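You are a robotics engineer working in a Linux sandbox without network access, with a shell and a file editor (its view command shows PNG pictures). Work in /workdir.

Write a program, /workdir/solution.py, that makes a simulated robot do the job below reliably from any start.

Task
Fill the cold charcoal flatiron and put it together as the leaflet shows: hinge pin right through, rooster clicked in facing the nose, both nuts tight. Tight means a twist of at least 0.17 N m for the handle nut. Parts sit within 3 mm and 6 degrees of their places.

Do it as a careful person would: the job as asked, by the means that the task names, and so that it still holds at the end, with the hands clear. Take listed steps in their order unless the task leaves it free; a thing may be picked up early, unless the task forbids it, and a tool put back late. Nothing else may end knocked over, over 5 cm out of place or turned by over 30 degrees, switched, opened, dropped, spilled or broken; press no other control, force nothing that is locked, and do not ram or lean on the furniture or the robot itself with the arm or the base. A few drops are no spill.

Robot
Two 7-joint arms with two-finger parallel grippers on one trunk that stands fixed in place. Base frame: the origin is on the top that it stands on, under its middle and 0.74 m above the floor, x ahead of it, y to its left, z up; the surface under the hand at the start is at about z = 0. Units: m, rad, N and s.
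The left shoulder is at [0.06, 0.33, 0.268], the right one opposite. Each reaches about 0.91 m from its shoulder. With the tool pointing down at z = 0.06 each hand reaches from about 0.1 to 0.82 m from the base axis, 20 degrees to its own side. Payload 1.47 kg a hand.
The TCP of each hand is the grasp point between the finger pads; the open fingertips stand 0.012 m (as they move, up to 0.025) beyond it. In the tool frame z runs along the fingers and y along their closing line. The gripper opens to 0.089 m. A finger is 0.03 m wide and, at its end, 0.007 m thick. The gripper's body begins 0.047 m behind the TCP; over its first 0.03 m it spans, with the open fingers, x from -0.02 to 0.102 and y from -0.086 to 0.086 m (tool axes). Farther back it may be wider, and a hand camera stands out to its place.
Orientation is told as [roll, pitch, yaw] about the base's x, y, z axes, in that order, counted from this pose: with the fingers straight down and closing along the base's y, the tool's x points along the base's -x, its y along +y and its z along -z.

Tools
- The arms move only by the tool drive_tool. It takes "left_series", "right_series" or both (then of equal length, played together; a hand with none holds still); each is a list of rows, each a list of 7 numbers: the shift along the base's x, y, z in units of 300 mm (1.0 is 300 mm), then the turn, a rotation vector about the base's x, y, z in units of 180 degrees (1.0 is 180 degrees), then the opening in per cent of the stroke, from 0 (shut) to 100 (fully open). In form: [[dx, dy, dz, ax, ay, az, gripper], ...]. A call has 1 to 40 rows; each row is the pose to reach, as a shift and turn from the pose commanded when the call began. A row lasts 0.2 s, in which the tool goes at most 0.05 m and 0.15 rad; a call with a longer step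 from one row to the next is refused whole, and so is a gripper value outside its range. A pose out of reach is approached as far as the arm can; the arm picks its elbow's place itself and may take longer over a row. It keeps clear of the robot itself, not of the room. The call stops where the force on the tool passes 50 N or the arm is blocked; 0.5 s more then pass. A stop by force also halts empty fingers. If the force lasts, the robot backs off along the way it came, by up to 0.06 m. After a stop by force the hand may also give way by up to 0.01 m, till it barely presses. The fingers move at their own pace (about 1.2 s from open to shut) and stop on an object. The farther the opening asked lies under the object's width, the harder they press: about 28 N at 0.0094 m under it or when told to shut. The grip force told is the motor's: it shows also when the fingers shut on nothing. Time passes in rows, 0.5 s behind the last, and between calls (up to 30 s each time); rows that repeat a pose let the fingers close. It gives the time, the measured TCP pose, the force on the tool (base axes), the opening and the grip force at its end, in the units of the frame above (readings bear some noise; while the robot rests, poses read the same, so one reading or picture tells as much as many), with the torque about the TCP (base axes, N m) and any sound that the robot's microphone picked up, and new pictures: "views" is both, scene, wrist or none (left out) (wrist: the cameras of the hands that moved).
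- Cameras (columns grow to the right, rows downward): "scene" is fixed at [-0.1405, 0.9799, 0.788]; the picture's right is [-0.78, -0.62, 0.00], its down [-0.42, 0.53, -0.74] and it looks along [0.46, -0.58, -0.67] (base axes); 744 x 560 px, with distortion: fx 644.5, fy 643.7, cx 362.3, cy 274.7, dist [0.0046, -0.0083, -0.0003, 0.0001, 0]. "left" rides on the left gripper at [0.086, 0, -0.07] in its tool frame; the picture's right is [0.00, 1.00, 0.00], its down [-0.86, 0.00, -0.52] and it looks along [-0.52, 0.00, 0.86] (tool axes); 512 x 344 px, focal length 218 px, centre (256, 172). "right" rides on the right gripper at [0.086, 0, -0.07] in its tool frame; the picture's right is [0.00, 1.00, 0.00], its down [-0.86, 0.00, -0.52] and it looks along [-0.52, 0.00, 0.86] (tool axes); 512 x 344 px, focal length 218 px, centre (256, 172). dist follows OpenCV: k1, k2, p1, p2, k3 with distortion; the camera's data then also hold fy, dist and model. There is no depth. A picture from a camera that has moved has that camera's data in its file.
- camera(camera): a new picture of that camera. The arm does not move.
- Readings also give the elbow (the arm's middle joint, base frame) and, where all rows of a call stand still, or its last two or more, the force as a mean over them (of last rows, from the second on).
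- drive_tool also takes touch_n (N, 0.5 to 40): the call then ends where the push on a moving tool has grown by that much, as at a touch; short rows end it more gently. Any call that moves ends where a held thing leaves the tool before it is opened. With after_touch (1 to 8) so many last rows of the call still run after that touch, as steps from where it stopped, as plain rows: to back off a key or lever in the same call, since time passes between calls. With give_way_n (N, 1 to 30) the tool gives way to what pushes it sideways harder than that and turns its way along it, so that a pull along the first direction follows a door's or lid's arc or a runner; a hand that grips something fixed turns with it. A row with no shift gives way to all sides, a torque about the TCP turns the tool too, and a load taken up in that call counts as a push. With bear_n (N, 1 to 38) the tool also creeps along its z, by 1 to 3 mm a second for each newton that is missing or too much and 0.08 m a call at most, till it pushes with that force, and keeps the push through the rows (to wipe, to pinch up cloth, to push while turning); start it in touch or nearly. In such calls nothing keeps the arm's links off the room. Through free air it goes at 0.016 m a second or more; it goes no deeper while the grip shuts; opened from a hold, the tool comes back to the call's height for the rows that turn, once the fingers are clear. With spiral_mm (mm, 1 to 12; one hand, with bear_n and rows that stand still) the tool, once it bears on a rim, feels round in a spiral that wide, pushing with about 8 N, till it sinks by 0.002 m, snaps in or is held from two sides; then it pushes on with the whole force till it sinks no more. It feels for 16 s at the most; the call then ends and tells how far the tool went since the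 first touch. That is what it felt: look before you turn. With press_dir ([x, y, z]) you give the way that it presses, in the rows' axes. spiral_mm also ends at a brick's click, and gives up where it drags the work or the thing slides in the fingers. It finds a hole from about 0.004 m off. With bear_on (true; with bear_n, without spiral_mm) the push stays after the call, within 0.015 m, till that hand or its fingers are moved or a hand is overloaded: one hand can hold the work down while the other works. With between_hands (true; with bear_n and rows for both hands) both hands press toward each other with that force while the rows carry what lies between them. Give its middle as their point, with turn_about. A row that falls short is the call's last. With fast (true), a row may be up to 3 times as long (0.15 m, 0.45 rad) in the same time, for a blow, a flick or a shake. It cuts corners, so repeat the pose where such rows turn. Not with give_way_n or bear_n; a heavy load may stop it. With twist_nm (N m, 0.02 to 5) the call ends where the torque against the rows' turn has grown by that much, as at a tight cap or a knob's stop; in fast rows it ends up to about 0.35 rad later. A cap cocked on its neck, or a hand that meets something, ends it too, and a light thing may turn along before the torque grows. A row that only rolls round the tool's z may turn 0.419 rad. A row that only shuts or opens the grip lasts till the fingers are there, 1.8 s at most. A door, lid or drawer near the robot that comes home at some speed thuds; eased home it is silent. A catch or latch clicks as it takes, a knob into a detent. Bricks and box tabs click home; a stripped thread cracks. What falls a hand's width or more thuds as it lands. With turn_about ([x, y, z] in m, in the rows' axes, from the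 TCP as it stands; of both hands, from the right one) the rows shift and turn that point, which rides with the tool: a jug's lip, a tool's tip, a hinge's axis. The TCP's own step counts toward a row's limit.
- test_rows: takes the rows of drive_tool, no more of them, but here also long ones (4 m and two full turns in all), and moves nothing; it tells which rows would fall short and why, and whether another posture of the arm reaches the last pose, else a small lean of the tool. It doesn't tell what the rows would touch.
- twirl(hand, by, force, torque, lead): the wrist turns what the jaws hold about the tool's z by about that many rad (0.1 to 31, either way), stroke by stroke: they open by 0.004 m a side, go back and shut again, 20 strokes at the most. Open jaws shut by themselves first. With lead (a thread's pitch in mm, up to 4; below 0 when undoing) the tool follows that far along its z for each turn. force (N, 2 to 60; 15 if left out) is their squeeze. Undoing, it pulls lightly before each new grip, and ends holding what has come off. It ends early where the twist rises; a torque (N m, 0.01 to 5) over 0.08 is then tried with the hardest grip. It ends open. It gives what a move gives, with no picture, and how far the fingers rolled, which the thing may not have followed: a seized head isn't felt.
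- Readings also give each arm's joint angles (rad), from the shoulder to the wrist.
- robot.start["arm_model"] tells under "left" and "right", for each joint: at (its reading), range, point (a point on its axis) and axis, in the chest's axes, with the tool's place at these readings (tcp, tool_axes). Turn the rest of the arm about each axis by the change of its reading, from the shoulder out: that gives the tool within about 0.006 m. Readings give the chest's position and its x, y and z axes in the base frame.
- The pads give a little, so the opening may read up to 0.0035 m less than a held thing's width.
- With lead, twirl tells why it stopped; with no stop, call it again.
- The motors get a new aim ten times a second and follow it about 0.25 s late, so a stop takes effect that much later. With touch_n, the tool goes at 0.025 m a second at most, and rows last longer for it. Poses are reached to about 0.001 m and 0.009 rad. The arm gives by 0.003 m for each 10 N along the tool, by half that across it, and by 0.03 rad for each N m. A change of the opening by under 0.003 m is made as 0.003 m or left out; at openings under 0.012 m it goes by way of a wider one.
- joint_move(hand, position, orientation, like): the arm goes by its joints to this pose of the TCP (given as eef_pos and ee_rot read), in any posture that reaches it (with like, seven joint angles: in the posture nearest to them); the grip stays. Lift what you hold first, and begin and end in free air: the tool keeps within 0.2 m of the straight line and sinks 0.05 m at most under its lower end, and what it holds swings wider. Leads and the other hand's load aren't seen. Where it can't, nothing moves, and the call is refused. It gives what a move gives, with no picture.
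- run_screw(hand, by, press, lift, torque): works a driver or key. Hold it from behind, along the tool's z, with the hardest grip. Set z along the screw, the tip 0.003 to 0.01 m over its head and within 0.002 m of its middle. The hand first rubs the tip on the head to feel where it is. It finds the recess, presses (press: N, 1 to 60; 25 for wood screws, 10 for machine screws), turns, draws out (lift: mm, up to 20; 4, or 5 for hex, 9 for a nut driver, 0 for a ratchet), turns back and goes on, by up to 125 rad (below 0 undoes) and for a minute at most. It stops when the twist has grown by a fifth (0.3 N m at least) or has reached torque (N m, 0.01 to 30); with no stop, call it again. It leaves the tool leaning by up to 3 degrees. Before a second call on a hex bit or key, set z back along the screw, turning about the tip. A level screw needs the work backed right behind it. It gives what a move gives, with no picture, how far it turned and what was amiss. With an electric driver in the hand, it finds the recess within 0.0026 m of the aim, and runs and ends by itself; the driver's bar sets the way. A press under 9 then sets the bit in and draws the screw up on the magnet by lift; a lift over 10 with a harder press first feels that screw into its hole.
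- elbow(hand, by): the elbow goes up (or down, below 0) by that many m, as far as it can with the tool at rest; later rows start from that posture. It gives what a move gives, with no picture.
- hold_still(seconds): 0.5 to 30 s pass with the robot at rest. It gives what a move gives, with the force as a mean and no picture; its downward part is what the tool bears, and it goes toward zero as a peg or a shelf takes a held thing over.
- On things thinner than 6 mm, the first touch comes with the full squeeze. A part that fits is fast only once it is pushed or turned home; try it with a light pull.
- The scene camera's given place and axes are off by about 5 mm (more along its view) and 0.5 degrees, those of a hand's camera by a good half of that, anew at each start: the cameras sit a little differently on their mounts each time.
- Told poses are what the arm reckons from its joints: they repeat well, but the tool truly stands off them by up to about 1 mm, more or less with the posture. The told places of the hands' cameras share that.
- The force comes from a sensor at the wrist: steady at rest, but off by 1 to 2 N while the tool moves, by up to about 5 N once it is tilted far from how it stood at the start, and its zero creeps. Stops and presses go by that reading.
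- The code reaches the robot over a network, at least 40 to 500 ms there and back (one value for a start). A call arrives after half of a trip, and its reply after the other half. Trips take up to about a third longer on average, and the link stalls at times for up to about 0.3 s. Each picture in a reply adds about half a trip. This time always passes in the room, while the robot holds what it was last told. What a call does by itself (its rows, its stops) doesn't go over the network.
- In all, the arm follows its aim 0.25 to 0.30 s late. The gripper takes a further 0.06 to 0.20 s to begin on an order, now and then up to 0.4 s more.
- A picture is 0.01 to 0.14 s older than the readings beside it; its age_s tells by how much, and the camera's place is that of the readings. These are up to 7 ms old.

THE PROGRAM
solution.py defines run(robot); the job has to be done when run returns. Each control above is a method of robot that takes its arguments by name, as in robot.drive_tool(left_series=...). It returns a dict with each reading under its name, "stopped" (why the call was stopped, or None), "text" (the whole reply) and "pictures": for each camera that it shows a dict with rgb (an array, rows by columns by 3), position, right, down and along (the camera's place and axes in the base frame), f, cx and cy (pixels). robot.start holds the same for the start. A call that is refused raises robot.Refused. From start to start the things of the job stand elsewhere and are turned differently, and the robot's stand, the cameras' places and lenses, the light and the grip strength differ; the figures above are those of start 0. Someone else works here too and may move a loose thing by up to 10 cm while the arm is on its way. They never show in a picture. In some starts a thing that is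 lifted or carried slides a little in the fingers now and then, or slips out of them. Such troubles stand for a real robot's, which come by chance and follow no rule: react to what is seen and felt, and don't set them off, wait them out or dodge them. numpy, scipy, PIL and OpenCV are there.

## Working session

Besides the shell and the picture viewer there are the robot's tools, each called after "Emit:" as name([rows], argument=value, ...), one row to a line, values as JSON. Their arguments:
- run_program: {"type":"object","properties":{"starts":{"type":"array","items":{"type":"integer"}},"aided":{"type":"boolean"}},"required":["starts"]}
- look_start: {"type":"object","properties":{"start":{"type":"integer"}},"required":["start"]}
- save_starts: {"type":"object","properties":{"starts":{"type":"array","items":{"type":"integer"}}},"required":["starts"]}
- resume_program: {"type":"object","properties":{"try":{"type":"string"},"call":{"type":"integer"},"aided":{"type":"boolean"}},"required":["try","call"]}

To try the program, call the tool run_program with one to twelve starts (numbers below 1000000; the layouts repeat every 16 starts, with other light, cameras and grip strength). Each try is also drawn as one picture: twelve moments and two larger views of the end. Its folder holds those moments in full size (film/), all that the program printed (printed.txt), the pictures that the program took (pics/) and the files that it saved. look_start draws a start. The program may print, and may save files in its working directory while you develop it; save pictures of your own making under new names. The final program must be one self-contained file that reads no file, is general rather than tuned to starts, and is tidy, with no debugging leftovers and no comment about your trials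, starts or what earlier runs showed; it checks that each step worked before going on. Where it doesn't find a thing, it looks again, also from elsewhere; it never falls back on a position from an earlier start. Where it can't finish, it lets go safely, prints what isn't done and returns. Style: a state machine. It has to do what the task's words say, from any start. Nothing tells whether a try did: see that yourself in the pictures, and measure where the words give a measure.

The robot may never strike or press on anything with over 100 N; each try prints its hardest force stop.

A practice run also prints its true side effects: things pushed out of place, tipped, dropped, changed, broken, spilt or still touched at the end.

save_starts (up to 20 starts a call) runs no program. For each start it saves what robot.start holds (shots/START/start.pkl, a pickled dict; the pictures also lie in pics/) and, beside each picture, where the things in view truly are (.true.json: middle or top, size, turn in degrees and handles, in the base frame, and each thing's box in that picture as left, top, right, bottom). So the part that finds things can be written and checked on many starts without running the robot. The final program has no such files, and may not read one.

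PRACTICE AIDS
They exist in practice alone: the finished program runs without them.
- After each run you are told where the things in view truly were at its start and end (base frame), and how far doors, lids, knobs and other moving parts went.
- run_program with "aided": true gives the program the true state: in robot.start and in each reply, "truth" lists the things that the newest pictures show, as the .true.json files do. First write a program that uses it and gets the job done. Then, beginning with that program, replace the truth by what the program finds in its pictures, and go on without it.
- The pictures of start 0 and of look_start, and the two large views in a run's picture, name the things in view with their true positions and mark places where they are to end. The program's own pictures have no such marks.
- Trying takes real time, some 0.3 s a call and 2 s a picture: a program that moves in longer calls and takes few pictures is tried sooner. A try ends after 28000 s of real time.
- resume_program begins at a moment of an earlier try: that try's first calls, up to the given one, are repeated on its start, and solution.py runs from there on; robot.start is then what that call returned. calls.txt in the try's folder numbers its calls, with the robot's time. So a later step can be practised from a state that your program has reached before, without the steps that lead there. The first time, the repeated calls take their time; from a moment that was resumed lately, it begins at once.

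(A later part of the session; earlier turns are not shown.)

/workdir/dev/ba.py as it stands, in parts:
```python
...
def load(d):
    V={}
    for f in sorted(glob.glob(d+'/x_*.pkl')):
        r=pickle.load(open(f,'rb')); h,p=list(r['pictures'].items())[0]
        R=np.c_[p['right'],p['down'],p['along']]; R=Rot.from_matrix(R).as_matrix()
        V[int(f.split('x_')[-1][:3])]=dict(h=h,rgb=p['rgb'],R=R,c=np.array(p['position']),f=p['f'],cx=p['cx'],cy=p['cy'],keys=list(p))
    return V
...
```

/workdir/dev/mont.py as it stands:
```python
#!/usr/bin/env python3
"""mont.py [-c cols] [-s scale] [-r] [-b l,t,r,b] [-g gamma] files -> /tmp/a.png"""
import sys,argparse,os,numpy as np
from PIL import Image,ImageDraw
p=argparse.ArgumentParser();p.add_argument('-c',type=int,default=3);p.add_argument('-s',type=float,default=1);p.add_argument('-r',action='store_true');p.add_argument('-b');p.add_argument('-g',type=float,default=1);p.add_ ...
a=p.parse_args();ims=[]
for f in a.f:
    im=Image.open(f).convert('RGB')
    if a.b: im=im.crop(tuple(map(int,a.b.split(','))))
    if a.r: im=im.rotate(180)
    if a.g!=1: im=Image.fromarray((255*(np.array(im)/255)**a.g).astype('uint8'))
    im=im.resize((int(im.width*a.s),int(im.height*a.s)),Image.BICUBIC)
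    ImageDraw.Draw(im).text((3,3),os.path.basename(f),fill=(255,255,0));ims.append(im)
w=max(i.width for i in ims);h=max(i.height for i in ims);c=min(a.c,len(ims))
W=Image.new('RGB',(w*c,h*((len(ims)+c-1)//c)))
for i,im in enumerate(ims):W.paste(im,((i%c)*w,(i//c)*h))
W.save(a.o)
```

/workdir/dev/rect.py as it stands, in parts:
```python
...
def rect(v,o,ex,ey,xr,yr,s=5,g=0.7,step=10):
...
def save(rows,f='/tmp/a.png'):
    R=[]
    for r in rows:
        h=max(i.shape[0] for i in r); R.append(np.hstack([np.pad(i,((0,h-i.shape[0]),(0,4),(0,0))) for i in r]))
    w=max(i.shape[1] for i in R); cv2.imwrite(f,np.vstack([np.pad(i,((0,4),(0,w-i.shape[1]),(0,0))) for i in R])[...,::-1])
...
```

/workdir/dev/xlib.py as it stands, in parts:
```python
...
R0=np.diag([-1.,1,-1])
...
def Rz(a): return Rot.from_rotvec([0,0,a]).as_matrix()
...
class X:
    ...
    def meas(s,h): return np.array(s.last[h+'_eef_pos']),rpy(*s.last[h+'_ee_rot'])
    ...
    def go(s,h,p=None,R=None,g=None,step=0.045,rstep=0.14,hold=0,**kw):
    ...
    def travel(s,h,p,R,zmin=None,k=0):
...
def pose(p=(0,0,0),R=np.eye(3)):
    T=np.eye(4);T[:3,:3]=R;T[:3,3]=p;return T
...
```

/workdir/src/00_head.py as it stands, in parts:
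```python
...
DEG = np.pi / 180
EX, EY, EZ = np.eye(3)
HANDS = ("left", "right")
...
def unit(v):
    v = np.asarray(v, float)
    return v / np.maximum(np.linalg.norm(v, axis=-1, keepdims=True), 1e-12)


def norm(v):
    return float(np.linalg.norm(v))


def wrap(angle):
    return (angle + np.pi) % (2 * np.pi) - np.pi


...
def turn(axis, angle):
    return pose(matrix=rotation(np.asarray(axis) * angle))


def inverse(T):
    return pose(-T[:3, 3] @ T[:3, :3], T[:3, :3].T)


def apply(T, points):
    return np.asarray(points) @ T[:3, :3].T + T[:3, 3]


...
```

View /tmp/a.png

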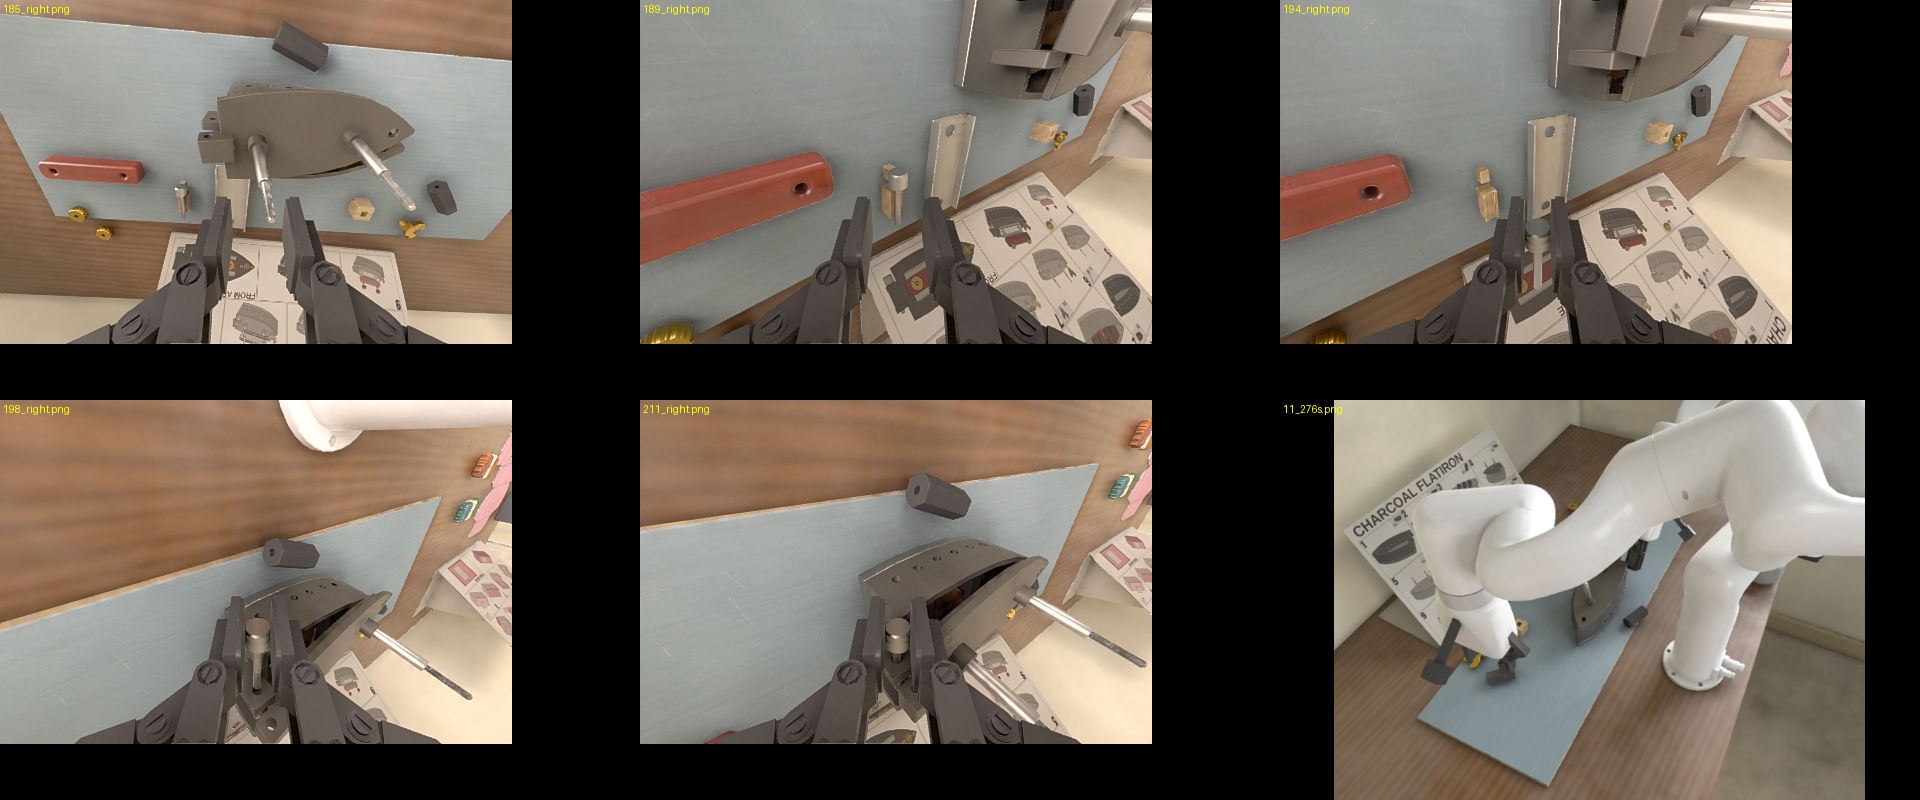

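```bash
cd /workdir
cat > src/40_kin.py <<'EOF'


# --------------------------------------------------------------------------
# Arm kinematics
# --------------------------------------------------------------------------

def turns(axis, angles):
    """One rotation matrix about the axis for each angle."""
    K = np.cross(np.eye(3), axis)
    angles = np.asarray(angles)[:, None, None]
    return np.eye(3) + np.sin(angles) * K + (1 - np.cos(angles)) * (K @ K)


def times(matrices, vectors):
    return (matrices @ np.asarray(vectors)[..., None])[..., 0]


def angle_about(axis, start, end):
    return np.arctan2(np.cross(start, end) @ axis,
                      (start * end).sum(-1) - (start @ axis) * (end @ axis))


def two_angles(outer, inner, start, end, branch):
    """Turns about two crossed axes that bring start to end; NaN where there are none."""
    known = (end @ outer)[..., None] * outer + (start @ inner)[..., None] * inner
    rest = (end * end).sum(-1) - (known * known).sum(-1)
    side = branch * np.sqrt(np.where(rest >= 0, rest, np.nan))
    between = known + side[:, None] * np.cross(outer, inner)
    return angle_about(outer, between, end), angle_about(inner, start, between)


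class Kinematics:
    """Forward and closed-form inverse kinematics from the robot's own arm model."""

    def __init__(self, reading, hand):
        model = reading["arm_model"][hand]
        chest = pose(reading["chest position"], np.array(reading["chest axes"]).T)
        self.rest = np.array(model["at"])
        self.low, self.high = np.array(model["range"]).T
        self.pivots = apply(chest, model["point"])
        self.axes = unit(model["axis"] @ chest[:3, :3].T)
        self.tool = chest @ pose(model["tcp"], np.array(model["tool_axes"]).T)
        self.shoulder = self.pivots[0]

    def links(self, postures):
        """For each posture the motions of the seven links, then the tool's pose."""
        postures = np.atleast_2d(postures)
        frames = [np.tile(np.eye(4), (len(postures), 1, 1))]
        for axis, pivot, angles in zip(self.axes, self.pivots, (postures - self.rest).T):
            step = frames[0].copy()
            step[:, :3, :3] = turns(axis, angles)
            step[:, :3, 3] = pivot - step[:, :3, :3] @ pivot
            frames.append(frames[-1] @ step)
        return np.stack(frames[1:] + [frames[-1] @ self.tool], axis=1)

    def postures(self, tool):
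        """All postures that reach a pose, sampled along the last joint."""
        a, wrist = self.axes, self.pivots[4]
        last, wrist_branch, shoulder_branch = (g.ravel() for g in np.meshgrid(
            np.linspace(self.low[6], self.high[6], 141) - self.rest[6], (1, -1), (1, -1)))
        whole = tool @ inverse(self.tool)
        R6 = whole[:3, :3] @ turns(a[6], -last)
        reach = apply(whole, self.pivots[6]) + times(R6, wrist - self.pivots[6]) - self.shoulder
        upper, fore = self.shoulder - self.pivots[3], wrist - self.pivots[3]
        cosine = (upper @ upper + fore @ fore - (reach ** 2).sum(1)) / (2 * norm(upper) * norm(fore))
        folded = angle_about(a[3], fore, upper)
        q4 = folded - np.sign(folded) * np.arccos(np.where(abs(cosine) < 1, cosine, np.nan))
        seen = times(turns(a[3], -q4), upper) - fore
        q5, q6 = two_angles(a[4], a[5], times(R6.transpose(0, 2, 1), -reach), seen, wrist_branch)
        R3 = R6 @ (turns(a[3], q4) @ turns(a[4], q5) @ turns(a[5], q6)).transpose(0, 2, 1)
        q1, q2 = two_angles(a[0], a[1], a[2], times(R3, a[2]), shoulder_branch)
        remainder = (turns(a[0], q1) @ turns(a[1], q2)).transpose(0, 2, 1) @ R3
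        q3 = angle_about(a[2], a[1], times(remainder, a[1]))
        middle = (self.low + self.high) / 2
        q = middle + wrap(np.c_[q1, q2, q3, q4, q5, q6, last] + self.rest - middle)
        return q[((q > self.low + 0.02) & (q < self.high - 0.02)).all(1)]
EOF
cat > /tmp/t.py <<'EOF'
import pickle,time
for f in('00_head','40_kin'): exec(open(f'src/{f}.py').read())
np.set_printoptions(precision=2,suppress=True,linewidth=150)
s=pickle.load(open('shots/2/start.pkl','rb')); K={h:Kinematics(s,h) for h in HANDS}
DOWN=np.diag([-1.,1,-1,1])
print(K['left'].links([0.209, 0.377, -0.702, 2.307, 0.445, 0.586, -2.405])[0,-1])
for h,p,yaw,t in [('left',(.242,.3,.085),-90,0),('left',(.242,.3,.06),180,0),('left',(.165,.232,.04),-90,0),('left',(.16,.289,.04),-90,0),('left',(.056,.422,.04),-90,0),('left',(.056,.432,.04),-90,-25),('right',(.242,.383,.13),-90,0),('right',(.242,.34,.18),-90,0)]:
    T=pose(p)@turn(EX,t*DEG)@turn(EZ,yaw*DEG)@DOWN; t0=time.time(); Q=K[h].postures(T); dt=time.time()-t0
    print(h,p,len(Q),dt)
    if len(Q):
        L=K[h].links(Q); print(' err',abs(L[:,-1]-T).max()); e=times(L[:,3,:3,:3],K[h].pivots[3])+L[:,3,:3,3]
        for i in np.argsort(-e[:,2])[:40:10]: print('  ',Q[i],e[i])
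EOF
python3 /tmp/t.py
cat > dev/e6.py <<'EOF'
def run(robot):
    x=X(robot)
    for h,p in(('left',[.33,.5,.25]),('right',[.35,-.1,.25])):
      for yaw in(-30,-90,-180,-250):
        x.travel(h,p,Rz(yaw*D)@R0)
        for k in range(2):
            r=x.go(h,views='wrist') if k==0 else robot.camera(camera=h)
            c=r['pictures'][h]; q,R=x.meas(h); C=np.c_[c['right'],c['down'],c['along']]; q0,Rc=x.cmd[h]
            print(h,yaw,((c['position']-q)@R*1000).round(1),(Rot.from_matrix(R.T@C).as_euler('ZXY')*1000).round(1),'cmd',((q-q0)*1000).round(1),(Rot.from_matrix(Rc.T@R).as_rotvec()*1000).round(1),c['age_s'],list(r['pictures']))
EOF
cat dev/xlib.py dev/e6.py > solution.py
```

```text
[[ 0.   -1.    0.    0.45]
 [-1.   -0.    0.    0.55]
 [-0.   -0.   -1.    0.03]
 [ 0.    0.    0.    1.  ]]
left (0.242, 0.3, 0.085) 176 0.0017573833465576172
 err 2.8038774732633276e-05
   [ 2.88  0.2  -2.78  2.71 -3.02 -0.62 -1.57] [0.06 0.31 0.56]
   [-2.32  0.22  2.58  2.71  2.94 -0.63 -1.13] [0.07 0.37 0.56]
   [ 2.46  0.26 -2.43  2.72 -2.86 -0.64 -1.79] [0.05 0.28 0.56]
   [-1.98  0.3   2.32  2.73  2.78 -0.66 -0.92] [0.07 0.39 0.56]
left (0.242, 0.3, 0.06) 152 0.0014607906341552734
 err 2.5944267415534128e-05
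   [-2.45  0.12  2.66  2.72  3.03 -0.53 -2.84] [0.08 0.34 0.56]
   [-2.05  0.16  2.31  2.73  2.9  -0.54 -2.66] [0.09 0.36 0.56]
   [ 2.22  0.2  -2.19  2.74 -2.82 -0.55  2.88] [0.08 0.28 0.56]
   [-1.78  0.25  2.11  2.75  2.74 -0.56 -2.44] [0.09 0.38 0.56]
left (0.165, 0.232, 0.04) 143 0.0013358592987060547
 err 2.5543338169981e-05
   [-2.04  0.17  2.84  2.87  3.03 -0.43 -0.65] [0.07 0.34 0.57]
   [-2.94  0.18 -2.69  2.87 -2.95 -0.44 -1.09] [0.05 0.31 0.56]
   [ 1.48 -0.2  -0.6   2.88  2.87 -0.45 -0.44] [0.09 0.35 0.56]
   [ 1.65 -0.24 -0.72  2.89  2.78 -0.46 -0.31] [0.1  0.36 0.56]
left (0.16, 0.289, 0.04) 114 0.0013532638549804688
 err 1.983018540361453e-05
   [-2.51  0.29  2.97  2.99  3.03 -0.44 -1.  ] [0.04 0.36 0.56]
   [ 0.79 -0.3  -0.28  2.99  2.95 -0.45 -0.87] [0.04 0.37 0.56]
   [-2.19  0.32  2.76  3.    2.87 -0.46 -0.74] [0.05 0.38 0.56]
   [ 2.84  0.35 -2.67  3.01 -2.79 -0.47 -1.75] [0.01 0.29 0.56]
left (0.056, 0.422, 0.04) 92 0.0013415813446044922
 err 1.914995345791981e-05
   [ 1.78  0.36  2.98  3.04  3.01 -0.46 -2.97] [0.04 0.28 0.56]
   [-1.26 -0.37 -0.22  3.05  2.96 -0.46 -2.88] [0.03 0.28 0.56]
   [ 2.02  0.38  2.83  3.05  2.89 -0.47 -2.75] [0.02 0.28 0.56]
   [ 0.94  0.4  -2.78  3.06 -2.84 -0.48  2.57] [0.12 0.29 0.56]
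left (0.056, 0.432, 0.04) 234 0.001361846923828125
 err 2.8769282139830266e-05
   [-1.57 -0.56 -0.03  3.14 -0.03  1.    0.  ] [0.06 0.22 0.54]
   [-1.17  0.23 -0.46  2.67 -3.03 -0.7   2.97] [0.08 0.44 0.54]
   [ 1.78  0.58  2.82  3.13 -0.22  1.01  0.13] [0.02 0.22 0.54]
   [-2.27  0.28  0.77  2.68  2.9  -0.71 -2.84] [0.01 0.44 0.54]
right (0.242, 0.383, 0.13) 0 0.001313924789428711
right (0.242, 0.34, 0.18) 56 0.0013210773468017578
 err 8.346934885578028e-05
   [ 1.3   0.95  0.01  0.76 -0.01  1.43 -0.26] [ 0.13 -0.07  0.4 ]
   [-1.66 -0.98  2.68  0.75  0.38  1.47 -0.39] [ 0.11 -0.06  0.39]
   [-2.13 -1.07 -2.3   0.72 -0.72  1.54 -0.04] [ 0.17 -0.08  0.38]
   [-2.18 -1.47 -1.09  0.69 -1.89  1.95  0.04] [ 0.19 -0.07  0.32]
```

Emit:
run_program(starts=[2], aided=true)

```text
start 2: the program ran to its end; ended at 30 s after 32 calls; force stops 0; side effects: none; picture: runs/008_start2/film.png
truly, at the start (base frame, m): fire grate middle [0.199, 0.522, 0.023], turned 36.0 degrees; charcoal briquette middle [0.389, 0.446, 0.021], turned -46.0 degrees; charcoal briquette middle [0.31, 0.577, 0.021], turned -176.0 degrees; charcoal briquette middle [0.208, 0.285, 0.021], turned -21.0 degrees; flatiron lid middle [0.218, 0.058, 0.061], turned 69.0 degrees; hinge pin middle [0.422, 0.145, 0.026], turned -90.0 degrees; heat shield middle [0.423, 0.218, 0.015], turned 179.0 degrees; wooden handle middle [0.377, 0.025, 0.02], turned -90.0 degrees; rooster latch middle [0.452, 0.516, 0.017], turned 151.0 degrees; handle nut middle [0.516, -0.004, 0.007], turned -73.0 degrees; handle nut middle [0.465, -0.026, 0.016], turned -95.0 degrees; charcoal flatiron leaflet middle [0.618, 0.316, 0.133], turned -93.0 degrees; charcoal flatiron work board middle [0.342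, 0.3, 0.017], turned -90.0 degrees; flatiron body middle [0.292, 0.299, 0.05], turned -90.0 degrees
truly, at the end (base frame, m): fire grate middle [0.199, 0.522, 0.023], turned 36.0 degrees; charcoal briquette middle [0.389, 0.446, 0.021], turned -46.0 degrees; charcoal briquette middle [0.31, 0.577, 0.021], turned -176.0 degrees; charcoal briquette middle [0.208, 0.285, 0.021], turned -21.0 degrees; flatiron lid middle [0.218, 0.058, 0.061], turned 69.0 degrees; hinge pin middle [0.422, 0.145, 0.026], turned -90.0 degrees; heat shield middle [0.423, 0.218, 0.015], turned 179.0 degrees; wooden handle middle [0.377, 0.025, 0.02], turned -90.0 degrees; rooster latch middle [0.452, 0.516, 0.017], turned 151.0 degrees; handle nut middle [0.516, -0.004, 0.007], turned -73.0 degrees; handle nut middle [0.465, -0.026, 0.016], turned -95.0 degrees; flatiron body middle [0.292, 0.299, 0.05], turned -90.0 degrees; charcoal flatiron work board middle [0.342, 0.3, 0.017], turned -90.0 degrees; charcoal flatiron leaflet middle [0.618, 0.316, 0.133], turned -93.0 degrees
left -30 [ 87.5  -0.8 -69.8] [ 1.5715e+03 -5.4230e+02  4.0000e-01] cmd [-0.4 -0.7  0.1] [ 4.   3.  -1.6] 0.014 ['left']
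left -30 [ 87.5  -0.8 -69.8] [ 1.5715e+03 -5.4230e+02  4.0000e-01] cmd [-0.4 -0.7  0.1] [ 4.   3.  -1.6] 0.024 ['left']
left -90 [ 86.4  -1.3 -69.7] [ 1.5698e+03 -5.4250e+02 -8.0000e-01] cmd [ 0.  -0.3  0.1] [ 5.   3.  -1.8] 0.019 ['left']
left -90 [ 86.4  -1.3 -69.7] [ 1.5698e+03 -5.4260e+02 -8.0000e-01] cmd [ 0.  -0.3  0.1] [ 5.   3.  -1.8] 0.042 ['left']
left -180 [ 84.6  -0.  -70. ] [ 1.5707e+03 -5.4350e+02 -1.2000e+00] cmd [ 0.1 -0.5  0. ] [ 2.  -2.   3.6] 0.04 ['left']
left -180 [ 84.6  -0.  -70. ] [ 1.5706e+03 -5.4360e+02 -1.2000e+00] cmd [ 0.1 -0.5  0. ] [ 2.  -2.   3.6] 0.03 ['left']
left -250 [ 85.6   1.3 -69.7] [ 1.5723e+03 -5.4410e+02  1.2000e+00] cmd [-0.1 -0.2 -0.1] [ 5.  -0.  -0.1] 0.028 ['left']
left -250 [ 85.6   1.3 -69.7] [ 1.5722e+03 -5.4410e+02  1.2000e+00] cmd [-0.1 -0.2 -0.1] [ 5.  -0.  -0.1] 0.031 ['left']
right -30 [ 87.2   0.1 -70.5] [1570.  -542.2    0. ] cmd [0.1 0.3 0.2] [2.  4.  0.4] 0.04 ['right']
right -30 [ 87.2   0.1 -70.5] [ 1.570e+03 -5.422e+02 -1.000e-01] cmd [0.1 0.3 0.2] [2.  4.  0.4] 0.03 ['right']
right -90 [ 86.9  -0.5 -70.4] [ 1.5702e+03 -5.4170e+02 -8.0000e-01] cmd [ 0.5  0.4 -0.1] [3.  1.  3.2] 0.048 ['right']
right -90 [ 86.9  -0.5 -70.4] [ 1.5702e+03 -5.4170e+02 -8.0000e-01] cmd [ 0.5  0.4 -0.1] [3.  1.  3.2] 0.042 ['right']
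right -180 [ 85.6  -0.8 -70.2] [ 1.5698e+03 -5.4520e+02 -6.0000e-01] cmd [0.3 0.1 0. ] [ 2.   2.  -1.6] 0.023 ['right']
right -180 [ 85.6  -0.8 -70.2] [ 1.5698e+03 -5.4520e+02 -6.0000e-01] cmd [0.3 0.1 0. ] [ 2.   2.  -1.6] 0.026 ['right']
right -250 [ 85.3   0.4 -70.5] [ 1.5714e+03 -5.4390e+02  5.0000e-01] cmd [0.4 0.2 0.1] [ 2.  -2.  -0.1] 0.044 ['right']
right -250 [ 85.3   0.4 -70.5] [ 1.5714e+03 -5.4390e+02  5.0000e-01] cmd [0.4 0.2 0.1] [ 2.  -2.  -0.1] 0.047 ['right']
```

```bash
cd /workdir; cat > /tmp/t.py <<'EOF'
import sys; sys.path.insert(0,'dev')
from rect import *
V,OBJ,PD=pickle.load(open('data/fit004.pkl','rb'))
X,Y,Z=np.eye(3); c=lambda a:np.array([np.cos(a*np.pi/180),np.sin(a*np.pi/180),0])
G=OBJ[2]['T']
save([[rect(V[28],[.3408,.3,.033],X,Y,(55,105),(95,145),6),rect(V[45],[.3408,.3,.033],X,Y,(55,105),(95,145),6),rect(V[51],[.4208,.145,.026],X,Y,(-35,35),(-20,20),6),rect(V[52],[.4208,.145,.009],X,Z,(-35,35),(-15,35),6)],
 [rect(V[33],[.4219-.061,.218,.009],Y,Z,(-35,35),(-10,25),6),rect(V[24],[.4219-.061,.218,.009],Y,Z,(-35,35),(-10,25),6),rect(V[20],[.4644,-.0255,.009],Y,Z,(-20,20),(-10,25),6),rect(V[20],[.3764,.0258,.009],Y,Z,(-70,10),(-10,30),5)],
 [rect(V[36],G[:3,3]+G[:3,2]*.010,G[:3,0],G[:3,1],(-80,80),(-45,45),4.6),rect(V[39],G[:3,3]+G[:3,2]*.016,G[:3,0],G[:3,1],(-80,80),(-45,45),4.6)]])
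EOF
python3 /tmp/t.py
```

```text
(no output)
```

View /tmp/a.png

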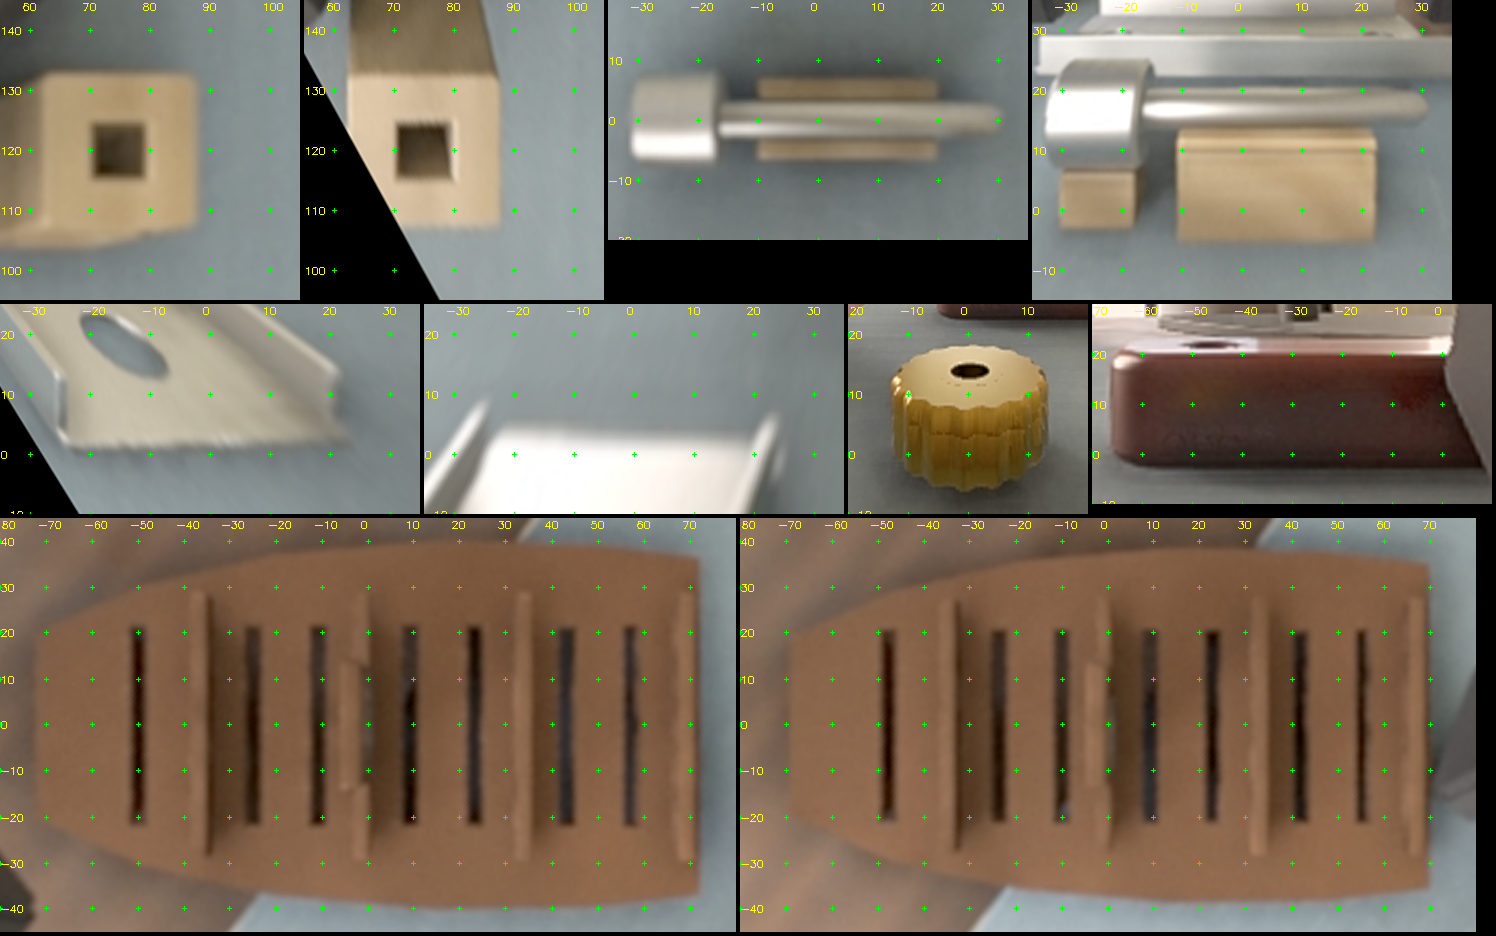

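```bash
cd /workdir; ls; ls src dev; cat src/00_head.py src/10_shape.py src/40_kin.py
```

```text
data
dev
pics
runs
shots
solution.py
src
start0
dev:
ba.py
dims.py
e1.py
e2.py
e3.py
e4.py
e5.py
e6.py
mont.py
rect.py
xlib.py

src:
00_head.py
10_shape.py
40_kin.py
"""Fill a cold charcoal flatiron and put it together as its leaflet shows."""
import cv2
import numpy as np
from scipy.spatial import ConvexHull, cKDTree
from scipy.spatial.transform import Rotation

MM = 0.001
DEG = np.pi / 180
EX, EY, EZ = np.eye(3)
HANDS = ("left", "right")


# --------------------------------------------------------------------------
# Rigid poses (4 x 4 matrices)
# --------------------------------------------------------------------------

def unit(v):
    v = np.asarray(v, float)
    return v / np.maximum(np.linalg.norm(v, axis=-1, keepdims=True), 1e-12)


def norm(v):
    return float(np.linalg.norm(v))


def wrap(angle):
    return (angle + np.pi) % (2 * np.pi) - np.pi


def rotation(vector):
    return cv2.Rodrigues(np.array(vector, float))[0]


def rotvec(matrix):
    return Rotation.from_matrix(matrix[:3, :3]).as_rotvec()


def pose(position=(0, 0, 0), matrix=np.eye(3)):
    T = np.eye(4)
    T[:3, :3], T[:3, 3] = matrix[:3, :3], position
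    return T


def shift(x=0.0, y=0.0, z=0.0):
    return pose((x, y, z))


def turn(axis, angle):
    return pose(matrix=rotation(np.asarray(axis) * angle))


def inverse(T):
    return pose(-T[:3, 3] @ T[:3, :3], T[:3, :3].T)


def apply(T, points):
    return np.asarray(points) @ T[:3, :3].T + T[:3, 3]


def heading(T):
    return np.arctan2(T[1, 0], T[0, 0])


def gap(A, B):
    """Shift and rotation vector (outer axes) that lead from pose A to pose B."""
    return np.r_[B[:3, 3] - A[:3, 3], rotvec(B[:3, :3] @ A[:3, :3].T)]


def nudge(T, step):
    """The pose T after a shift and a turn about its own origin (see gap)."""
    return pose(T[:3, 3] + step[:3], rotation(step[3:]) @ T[:3, :3])


# --------------------------------------------------------------------------
# Shapes of the parts (sizes in mm)
# --------------------------------------------------------------------------

def ring(outline, level, axis=2):
    """A flat outline placed at a level along one axis."""
    return np.roll(np.c_[outline, np.full(len(outline), level)], axis + 1, axis=1) * MM


def circle(radius, centre=(0, 0), corners=20):
    angles = np.arange(corners) * 2 * np.pi / corners
    return np.c_[np.cos(angles), np.sin(angles)] * radius + centre


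def oblong(x0, x1, y0, y1):
    return np.array([(x0, y0), (x1, y0), (x1, y1), (x0, y1)], float)


def mirrored(xs, half_widths):
    side = np.c_[xs, half_widths]
    return np.r_[side * (1, -1), side[::-1]]


class Shape:
    """Convex solids, which hide and obstruct, and the edges that a camera sees."""

    def __init__(self, spacing=2.5):
        self.spacing = spacing * MM
        self.solids, self.lines = [], []

    def solid(self, *rings):
        self.solids.append(np.vstack(rings))

    def edges(self, starts, ends, left, right, outline_only=False, weight=1.0):
        """Straight edges between faces with the normals left and right."""
        n = len(starts)
        self.lines.append(np.c_[starts, ends, np.broadcast_to(left, (n, 3)),
                                np.broadcast_to(right, (n, 3)),
                                np.broadcast_to(outline_only, n), np.full(n, weight)])

    def loft(self, low, high, rims=(1, 1), weight=1.0, solid=True):
        """A body between two counter-clockwise rings; rims weighs the rings' edges."""
        up = unit(np.cross(low, np.roll(low, -1, 0)).sum(0))
        sides = unit(np.cross(np.roll(low + high, -1, 0) - low - high, high - low))
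        before = np.roll(sides, 1, 0)
        self.edges(low, high, before, sides, (before * sides).sum(1) > 0.8, weight)
        for points, normal, share in zip((low, high), (-up, up), rims):
            if share:
                self.edges(points, np.roll(points, -1, 0), normal, sides, weight=weight * share)
        if solid:
            self.solid(low, high)

    def prism(self, outline, low, high, axis=2, **options):
        self.loft(ring(outline, low, axis), ring(outline, high, axis), **options)

    def cone(self, radii, levels, centre=(0, 0), axis=2, **options):
        self.loft(*(ring(circle(r, centre), z, axis) for r, z in zip(radii, levels)), **options)

    def opening(self, outline, level, axis=2, facing=1, weight=1.0):
        """The rim of a hole in a face."""
        points, normal = ring(outline, level, axis), np.eye(3)[axis] * facing
        self.edges(points, np.roll(points, -1, 0), normal, normal, weight=weight)

    def done(self):
        lines = np.vstack(self.lines)
        spans = lines[:, 3:6] - lines[:, :3]
        lengths = np.linalg.norm(spans, axis=1)
        counts = np.maximum(1, np.round(lengths / self.spacing)).astype(int)
        index = np.repeat(np.arange(len(lines)), counts)
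        along = np.concatenate([(np.arange(n) + 0.5) / n for n in counts])
        self.points = lines[index, :3] + spans[index] * along[:, None]
        self.tangents = unit(spans)[index]
        self.left, self.right = lines[index, 6:9], lines[index, 9:12]
        self.outline_only = lines[index, 12] > 0
        self.weights = (lines[:, 13] * lengths / counts / self.spacing)[index]
        faces = [np.unique(ConvexHull(s).equations.round(6), axis=0) for s in self.solids]
        self.planes = np.vstack(faces).astype(np.float32)
        self.first_planes = np.cumsum([0] + [len(f) for f in faces[:-1]])
        self.corners = np.vstack(self.solids)
        self.low, self.high = self.corners.min(0), self.corners.max(0)
        self.middle, self.radius = (self.low + self.high) / 2, norm(self.high - self.low) / 2
        return self

    def hides(self, eye, points):
        """Which points are hidden from the eye (both in the shape's frame)."""
        rays, to_middle = points - eye, self.middle - eye
        share = np.clip(rays @ to_middle / (rays * rays).sum(1), 0, 1)
        hidden = np.linalg.norm(rays * share[:, None] - to_middle, axis=1) < self.radius
        if hidden.any():
            height = (self.planes[:, :3] @ eye + self.planes[:, 3] + 0.2 * MM).astype(np.float32)
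            rate = self.planes[:, :3] @ rays[hidden].T.astype(np.float32) + np.float32(1e-12)
            crossing = -height[:, None] / rate
            enter = np.maximum.reduceat(np.where(rate < 0, crossing, 0), self.first_planes)
            leave = np.minimum.reduceat(np.where(rate > 0, crossing, 1), self.first_planes)
            hidden[hidden] = (enter < leave).any(0)
        return hidden

    def distance(self, points):
        """A lower bound on each point's distance; below zero inside."""
        heights = self.planes[:, :3] @ points.T.astype(np.float32) + self.planes[:, 3:]
        return np.maximum.reduceat(heights, self.first_planes).min(0)


# --------------------------------------------------------------------------
# Arm kinematics
# --------------------------------------------------------------------------

def turns(axis, angles):
    """One rotation matrix about the axis for each angle."""
    K = np.cross(np.eye(3), axis)
    angles = np.asarray(angles)[:, None, None]
    return np.eye(3) + np.sin(angles) * K + (1 - np.cos(angles)) * (K @ K)


def times(matrices, vectors):
    return (matrices @ np.asarray(vectors)[..., None])[..., 0]


def angle_about(axis, start, end):
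    return np.arctan2(np.cross(start, end) @ axis,
                      (start * end).sum(-1) - (start @ axis) * (end @ axis))


def two_angles(outer, inner, start, end, branch):
    """Turns about two crossed axes that bring start to end; NaN where there are none."""
    known = (end @ outer)[..., None] * outer + (start @ inner)[..., None] * inner
    rest = (end * end).sum(-1) - (known * known).sum(-1)
    side = branch * np.sqrt(np.where(rest >= 0, rest, np.nan))
    between = known + side[:, None] * np.cross(outer, inner)
    return angle_about(outer, between, end), angle_about(inner, start, between)


class Kinematics:
    """Forward and closed-form inverse kinematics from the robot's own arm model."""

    def __init__(self, reading, hand):
        model = reading["arm_model"][hand]
        chest = pose(reading["chest position"], np.array(reading["chest axes"]).T)
        self.rest = np.array(model["at"])
        self.low, self.high = np.array(model["range"]).T
        self.pivots = apply(chest, model["point"])
        self.axes = unit(model["axis"] @ chest[:3, :3].T)
        self.tool = chest @ pose(model["tcp"], np.array(model["tool_axes"]).T)
        self.shoulder = self.pivots[0]

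    def links(self, postures):
        """For each posture the motions of the seven links, then the tool's pose."""
        postures = np.atleast_2d(postures)
        frames = [np.tile(np.eye(4), (len(postures), 1, 1))]
        for axis, pivot, angles in zip(self.axes, self.pivots, (postures - self.rest).T):
            step = frames[0].copy()
            step[:, :3, :3] = turns(axis, angles)
            step[:, :3, 3] = pivot - step[:, :3, :3] @ pivot
            frames.append(frames[-1] @ step)
        return np.stack(frames[1:] + [frames[-1] @ self.tool], axis=1)

    def postures(self, tool):
        """All postures that reach a pose, sampled along the last joint."""
        a, wrist = self.axes, self.pivots[4]
        last, wrist_branch, shoulder_branch = (g.ravel() for g in np.meshgrid(
            np.linspace(self.low[6], self.high[6], 141) - self.rest[6], (1, -1), (1, -1)))
        whole = tool @ inverse(self.tool)
        R6 = whole[:3, :3] @ turns(a[6], -last)
        reach = apply(whole, self.pivots[6]) + times(R6, wrist - self.pivots[6]) - self.shoulder
        upper, fore = self.shoulder - self.pivots[3], wrist - self.pivots[3]
        cosine = (upper @ upper + fore @ fore - (reach ** 2).sum(1)) / (2 * norm(upper) * norm(fore))
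        folded = angle_about(a[3], fore, upper)
        q4 = folded - np.sign(folded) * np.arccos(np.where(abs(cosine) < 1, cosine, np.nan))
        seen = times(turns(a[3], -q4), upper) - fore
        q5, q6 = two_angles(a[4], a[5], times(R6.transpose(0, 2, 1), -reach), seen, wrist_branch)
        R3 = R6 @ (turns(a[3], q4) @ turns(a[4], q5) @ turns(a[5], q6)).transpose(0, 2, 1)
        q1, q2 = two_angles(a[0], a[1], a[2], times(R3, a[2]), shoulder_branch)
        remainder = (turns(a[0], q1) @ turns(a[1], q2)).transpose(0, 2, 1) @ R3
        q3 = angle_about(a[2], a[1], times(remainder, a[1]))
        middle = (self.low + self.high) / 2
        q = middle + wrap(np.c_[q1, q2, q3, q4, q5, q6, last] + self.rest - middle)
        return q[((q > self.low + 0.02) & (q < self.high - 0.02)).all(1)]
```

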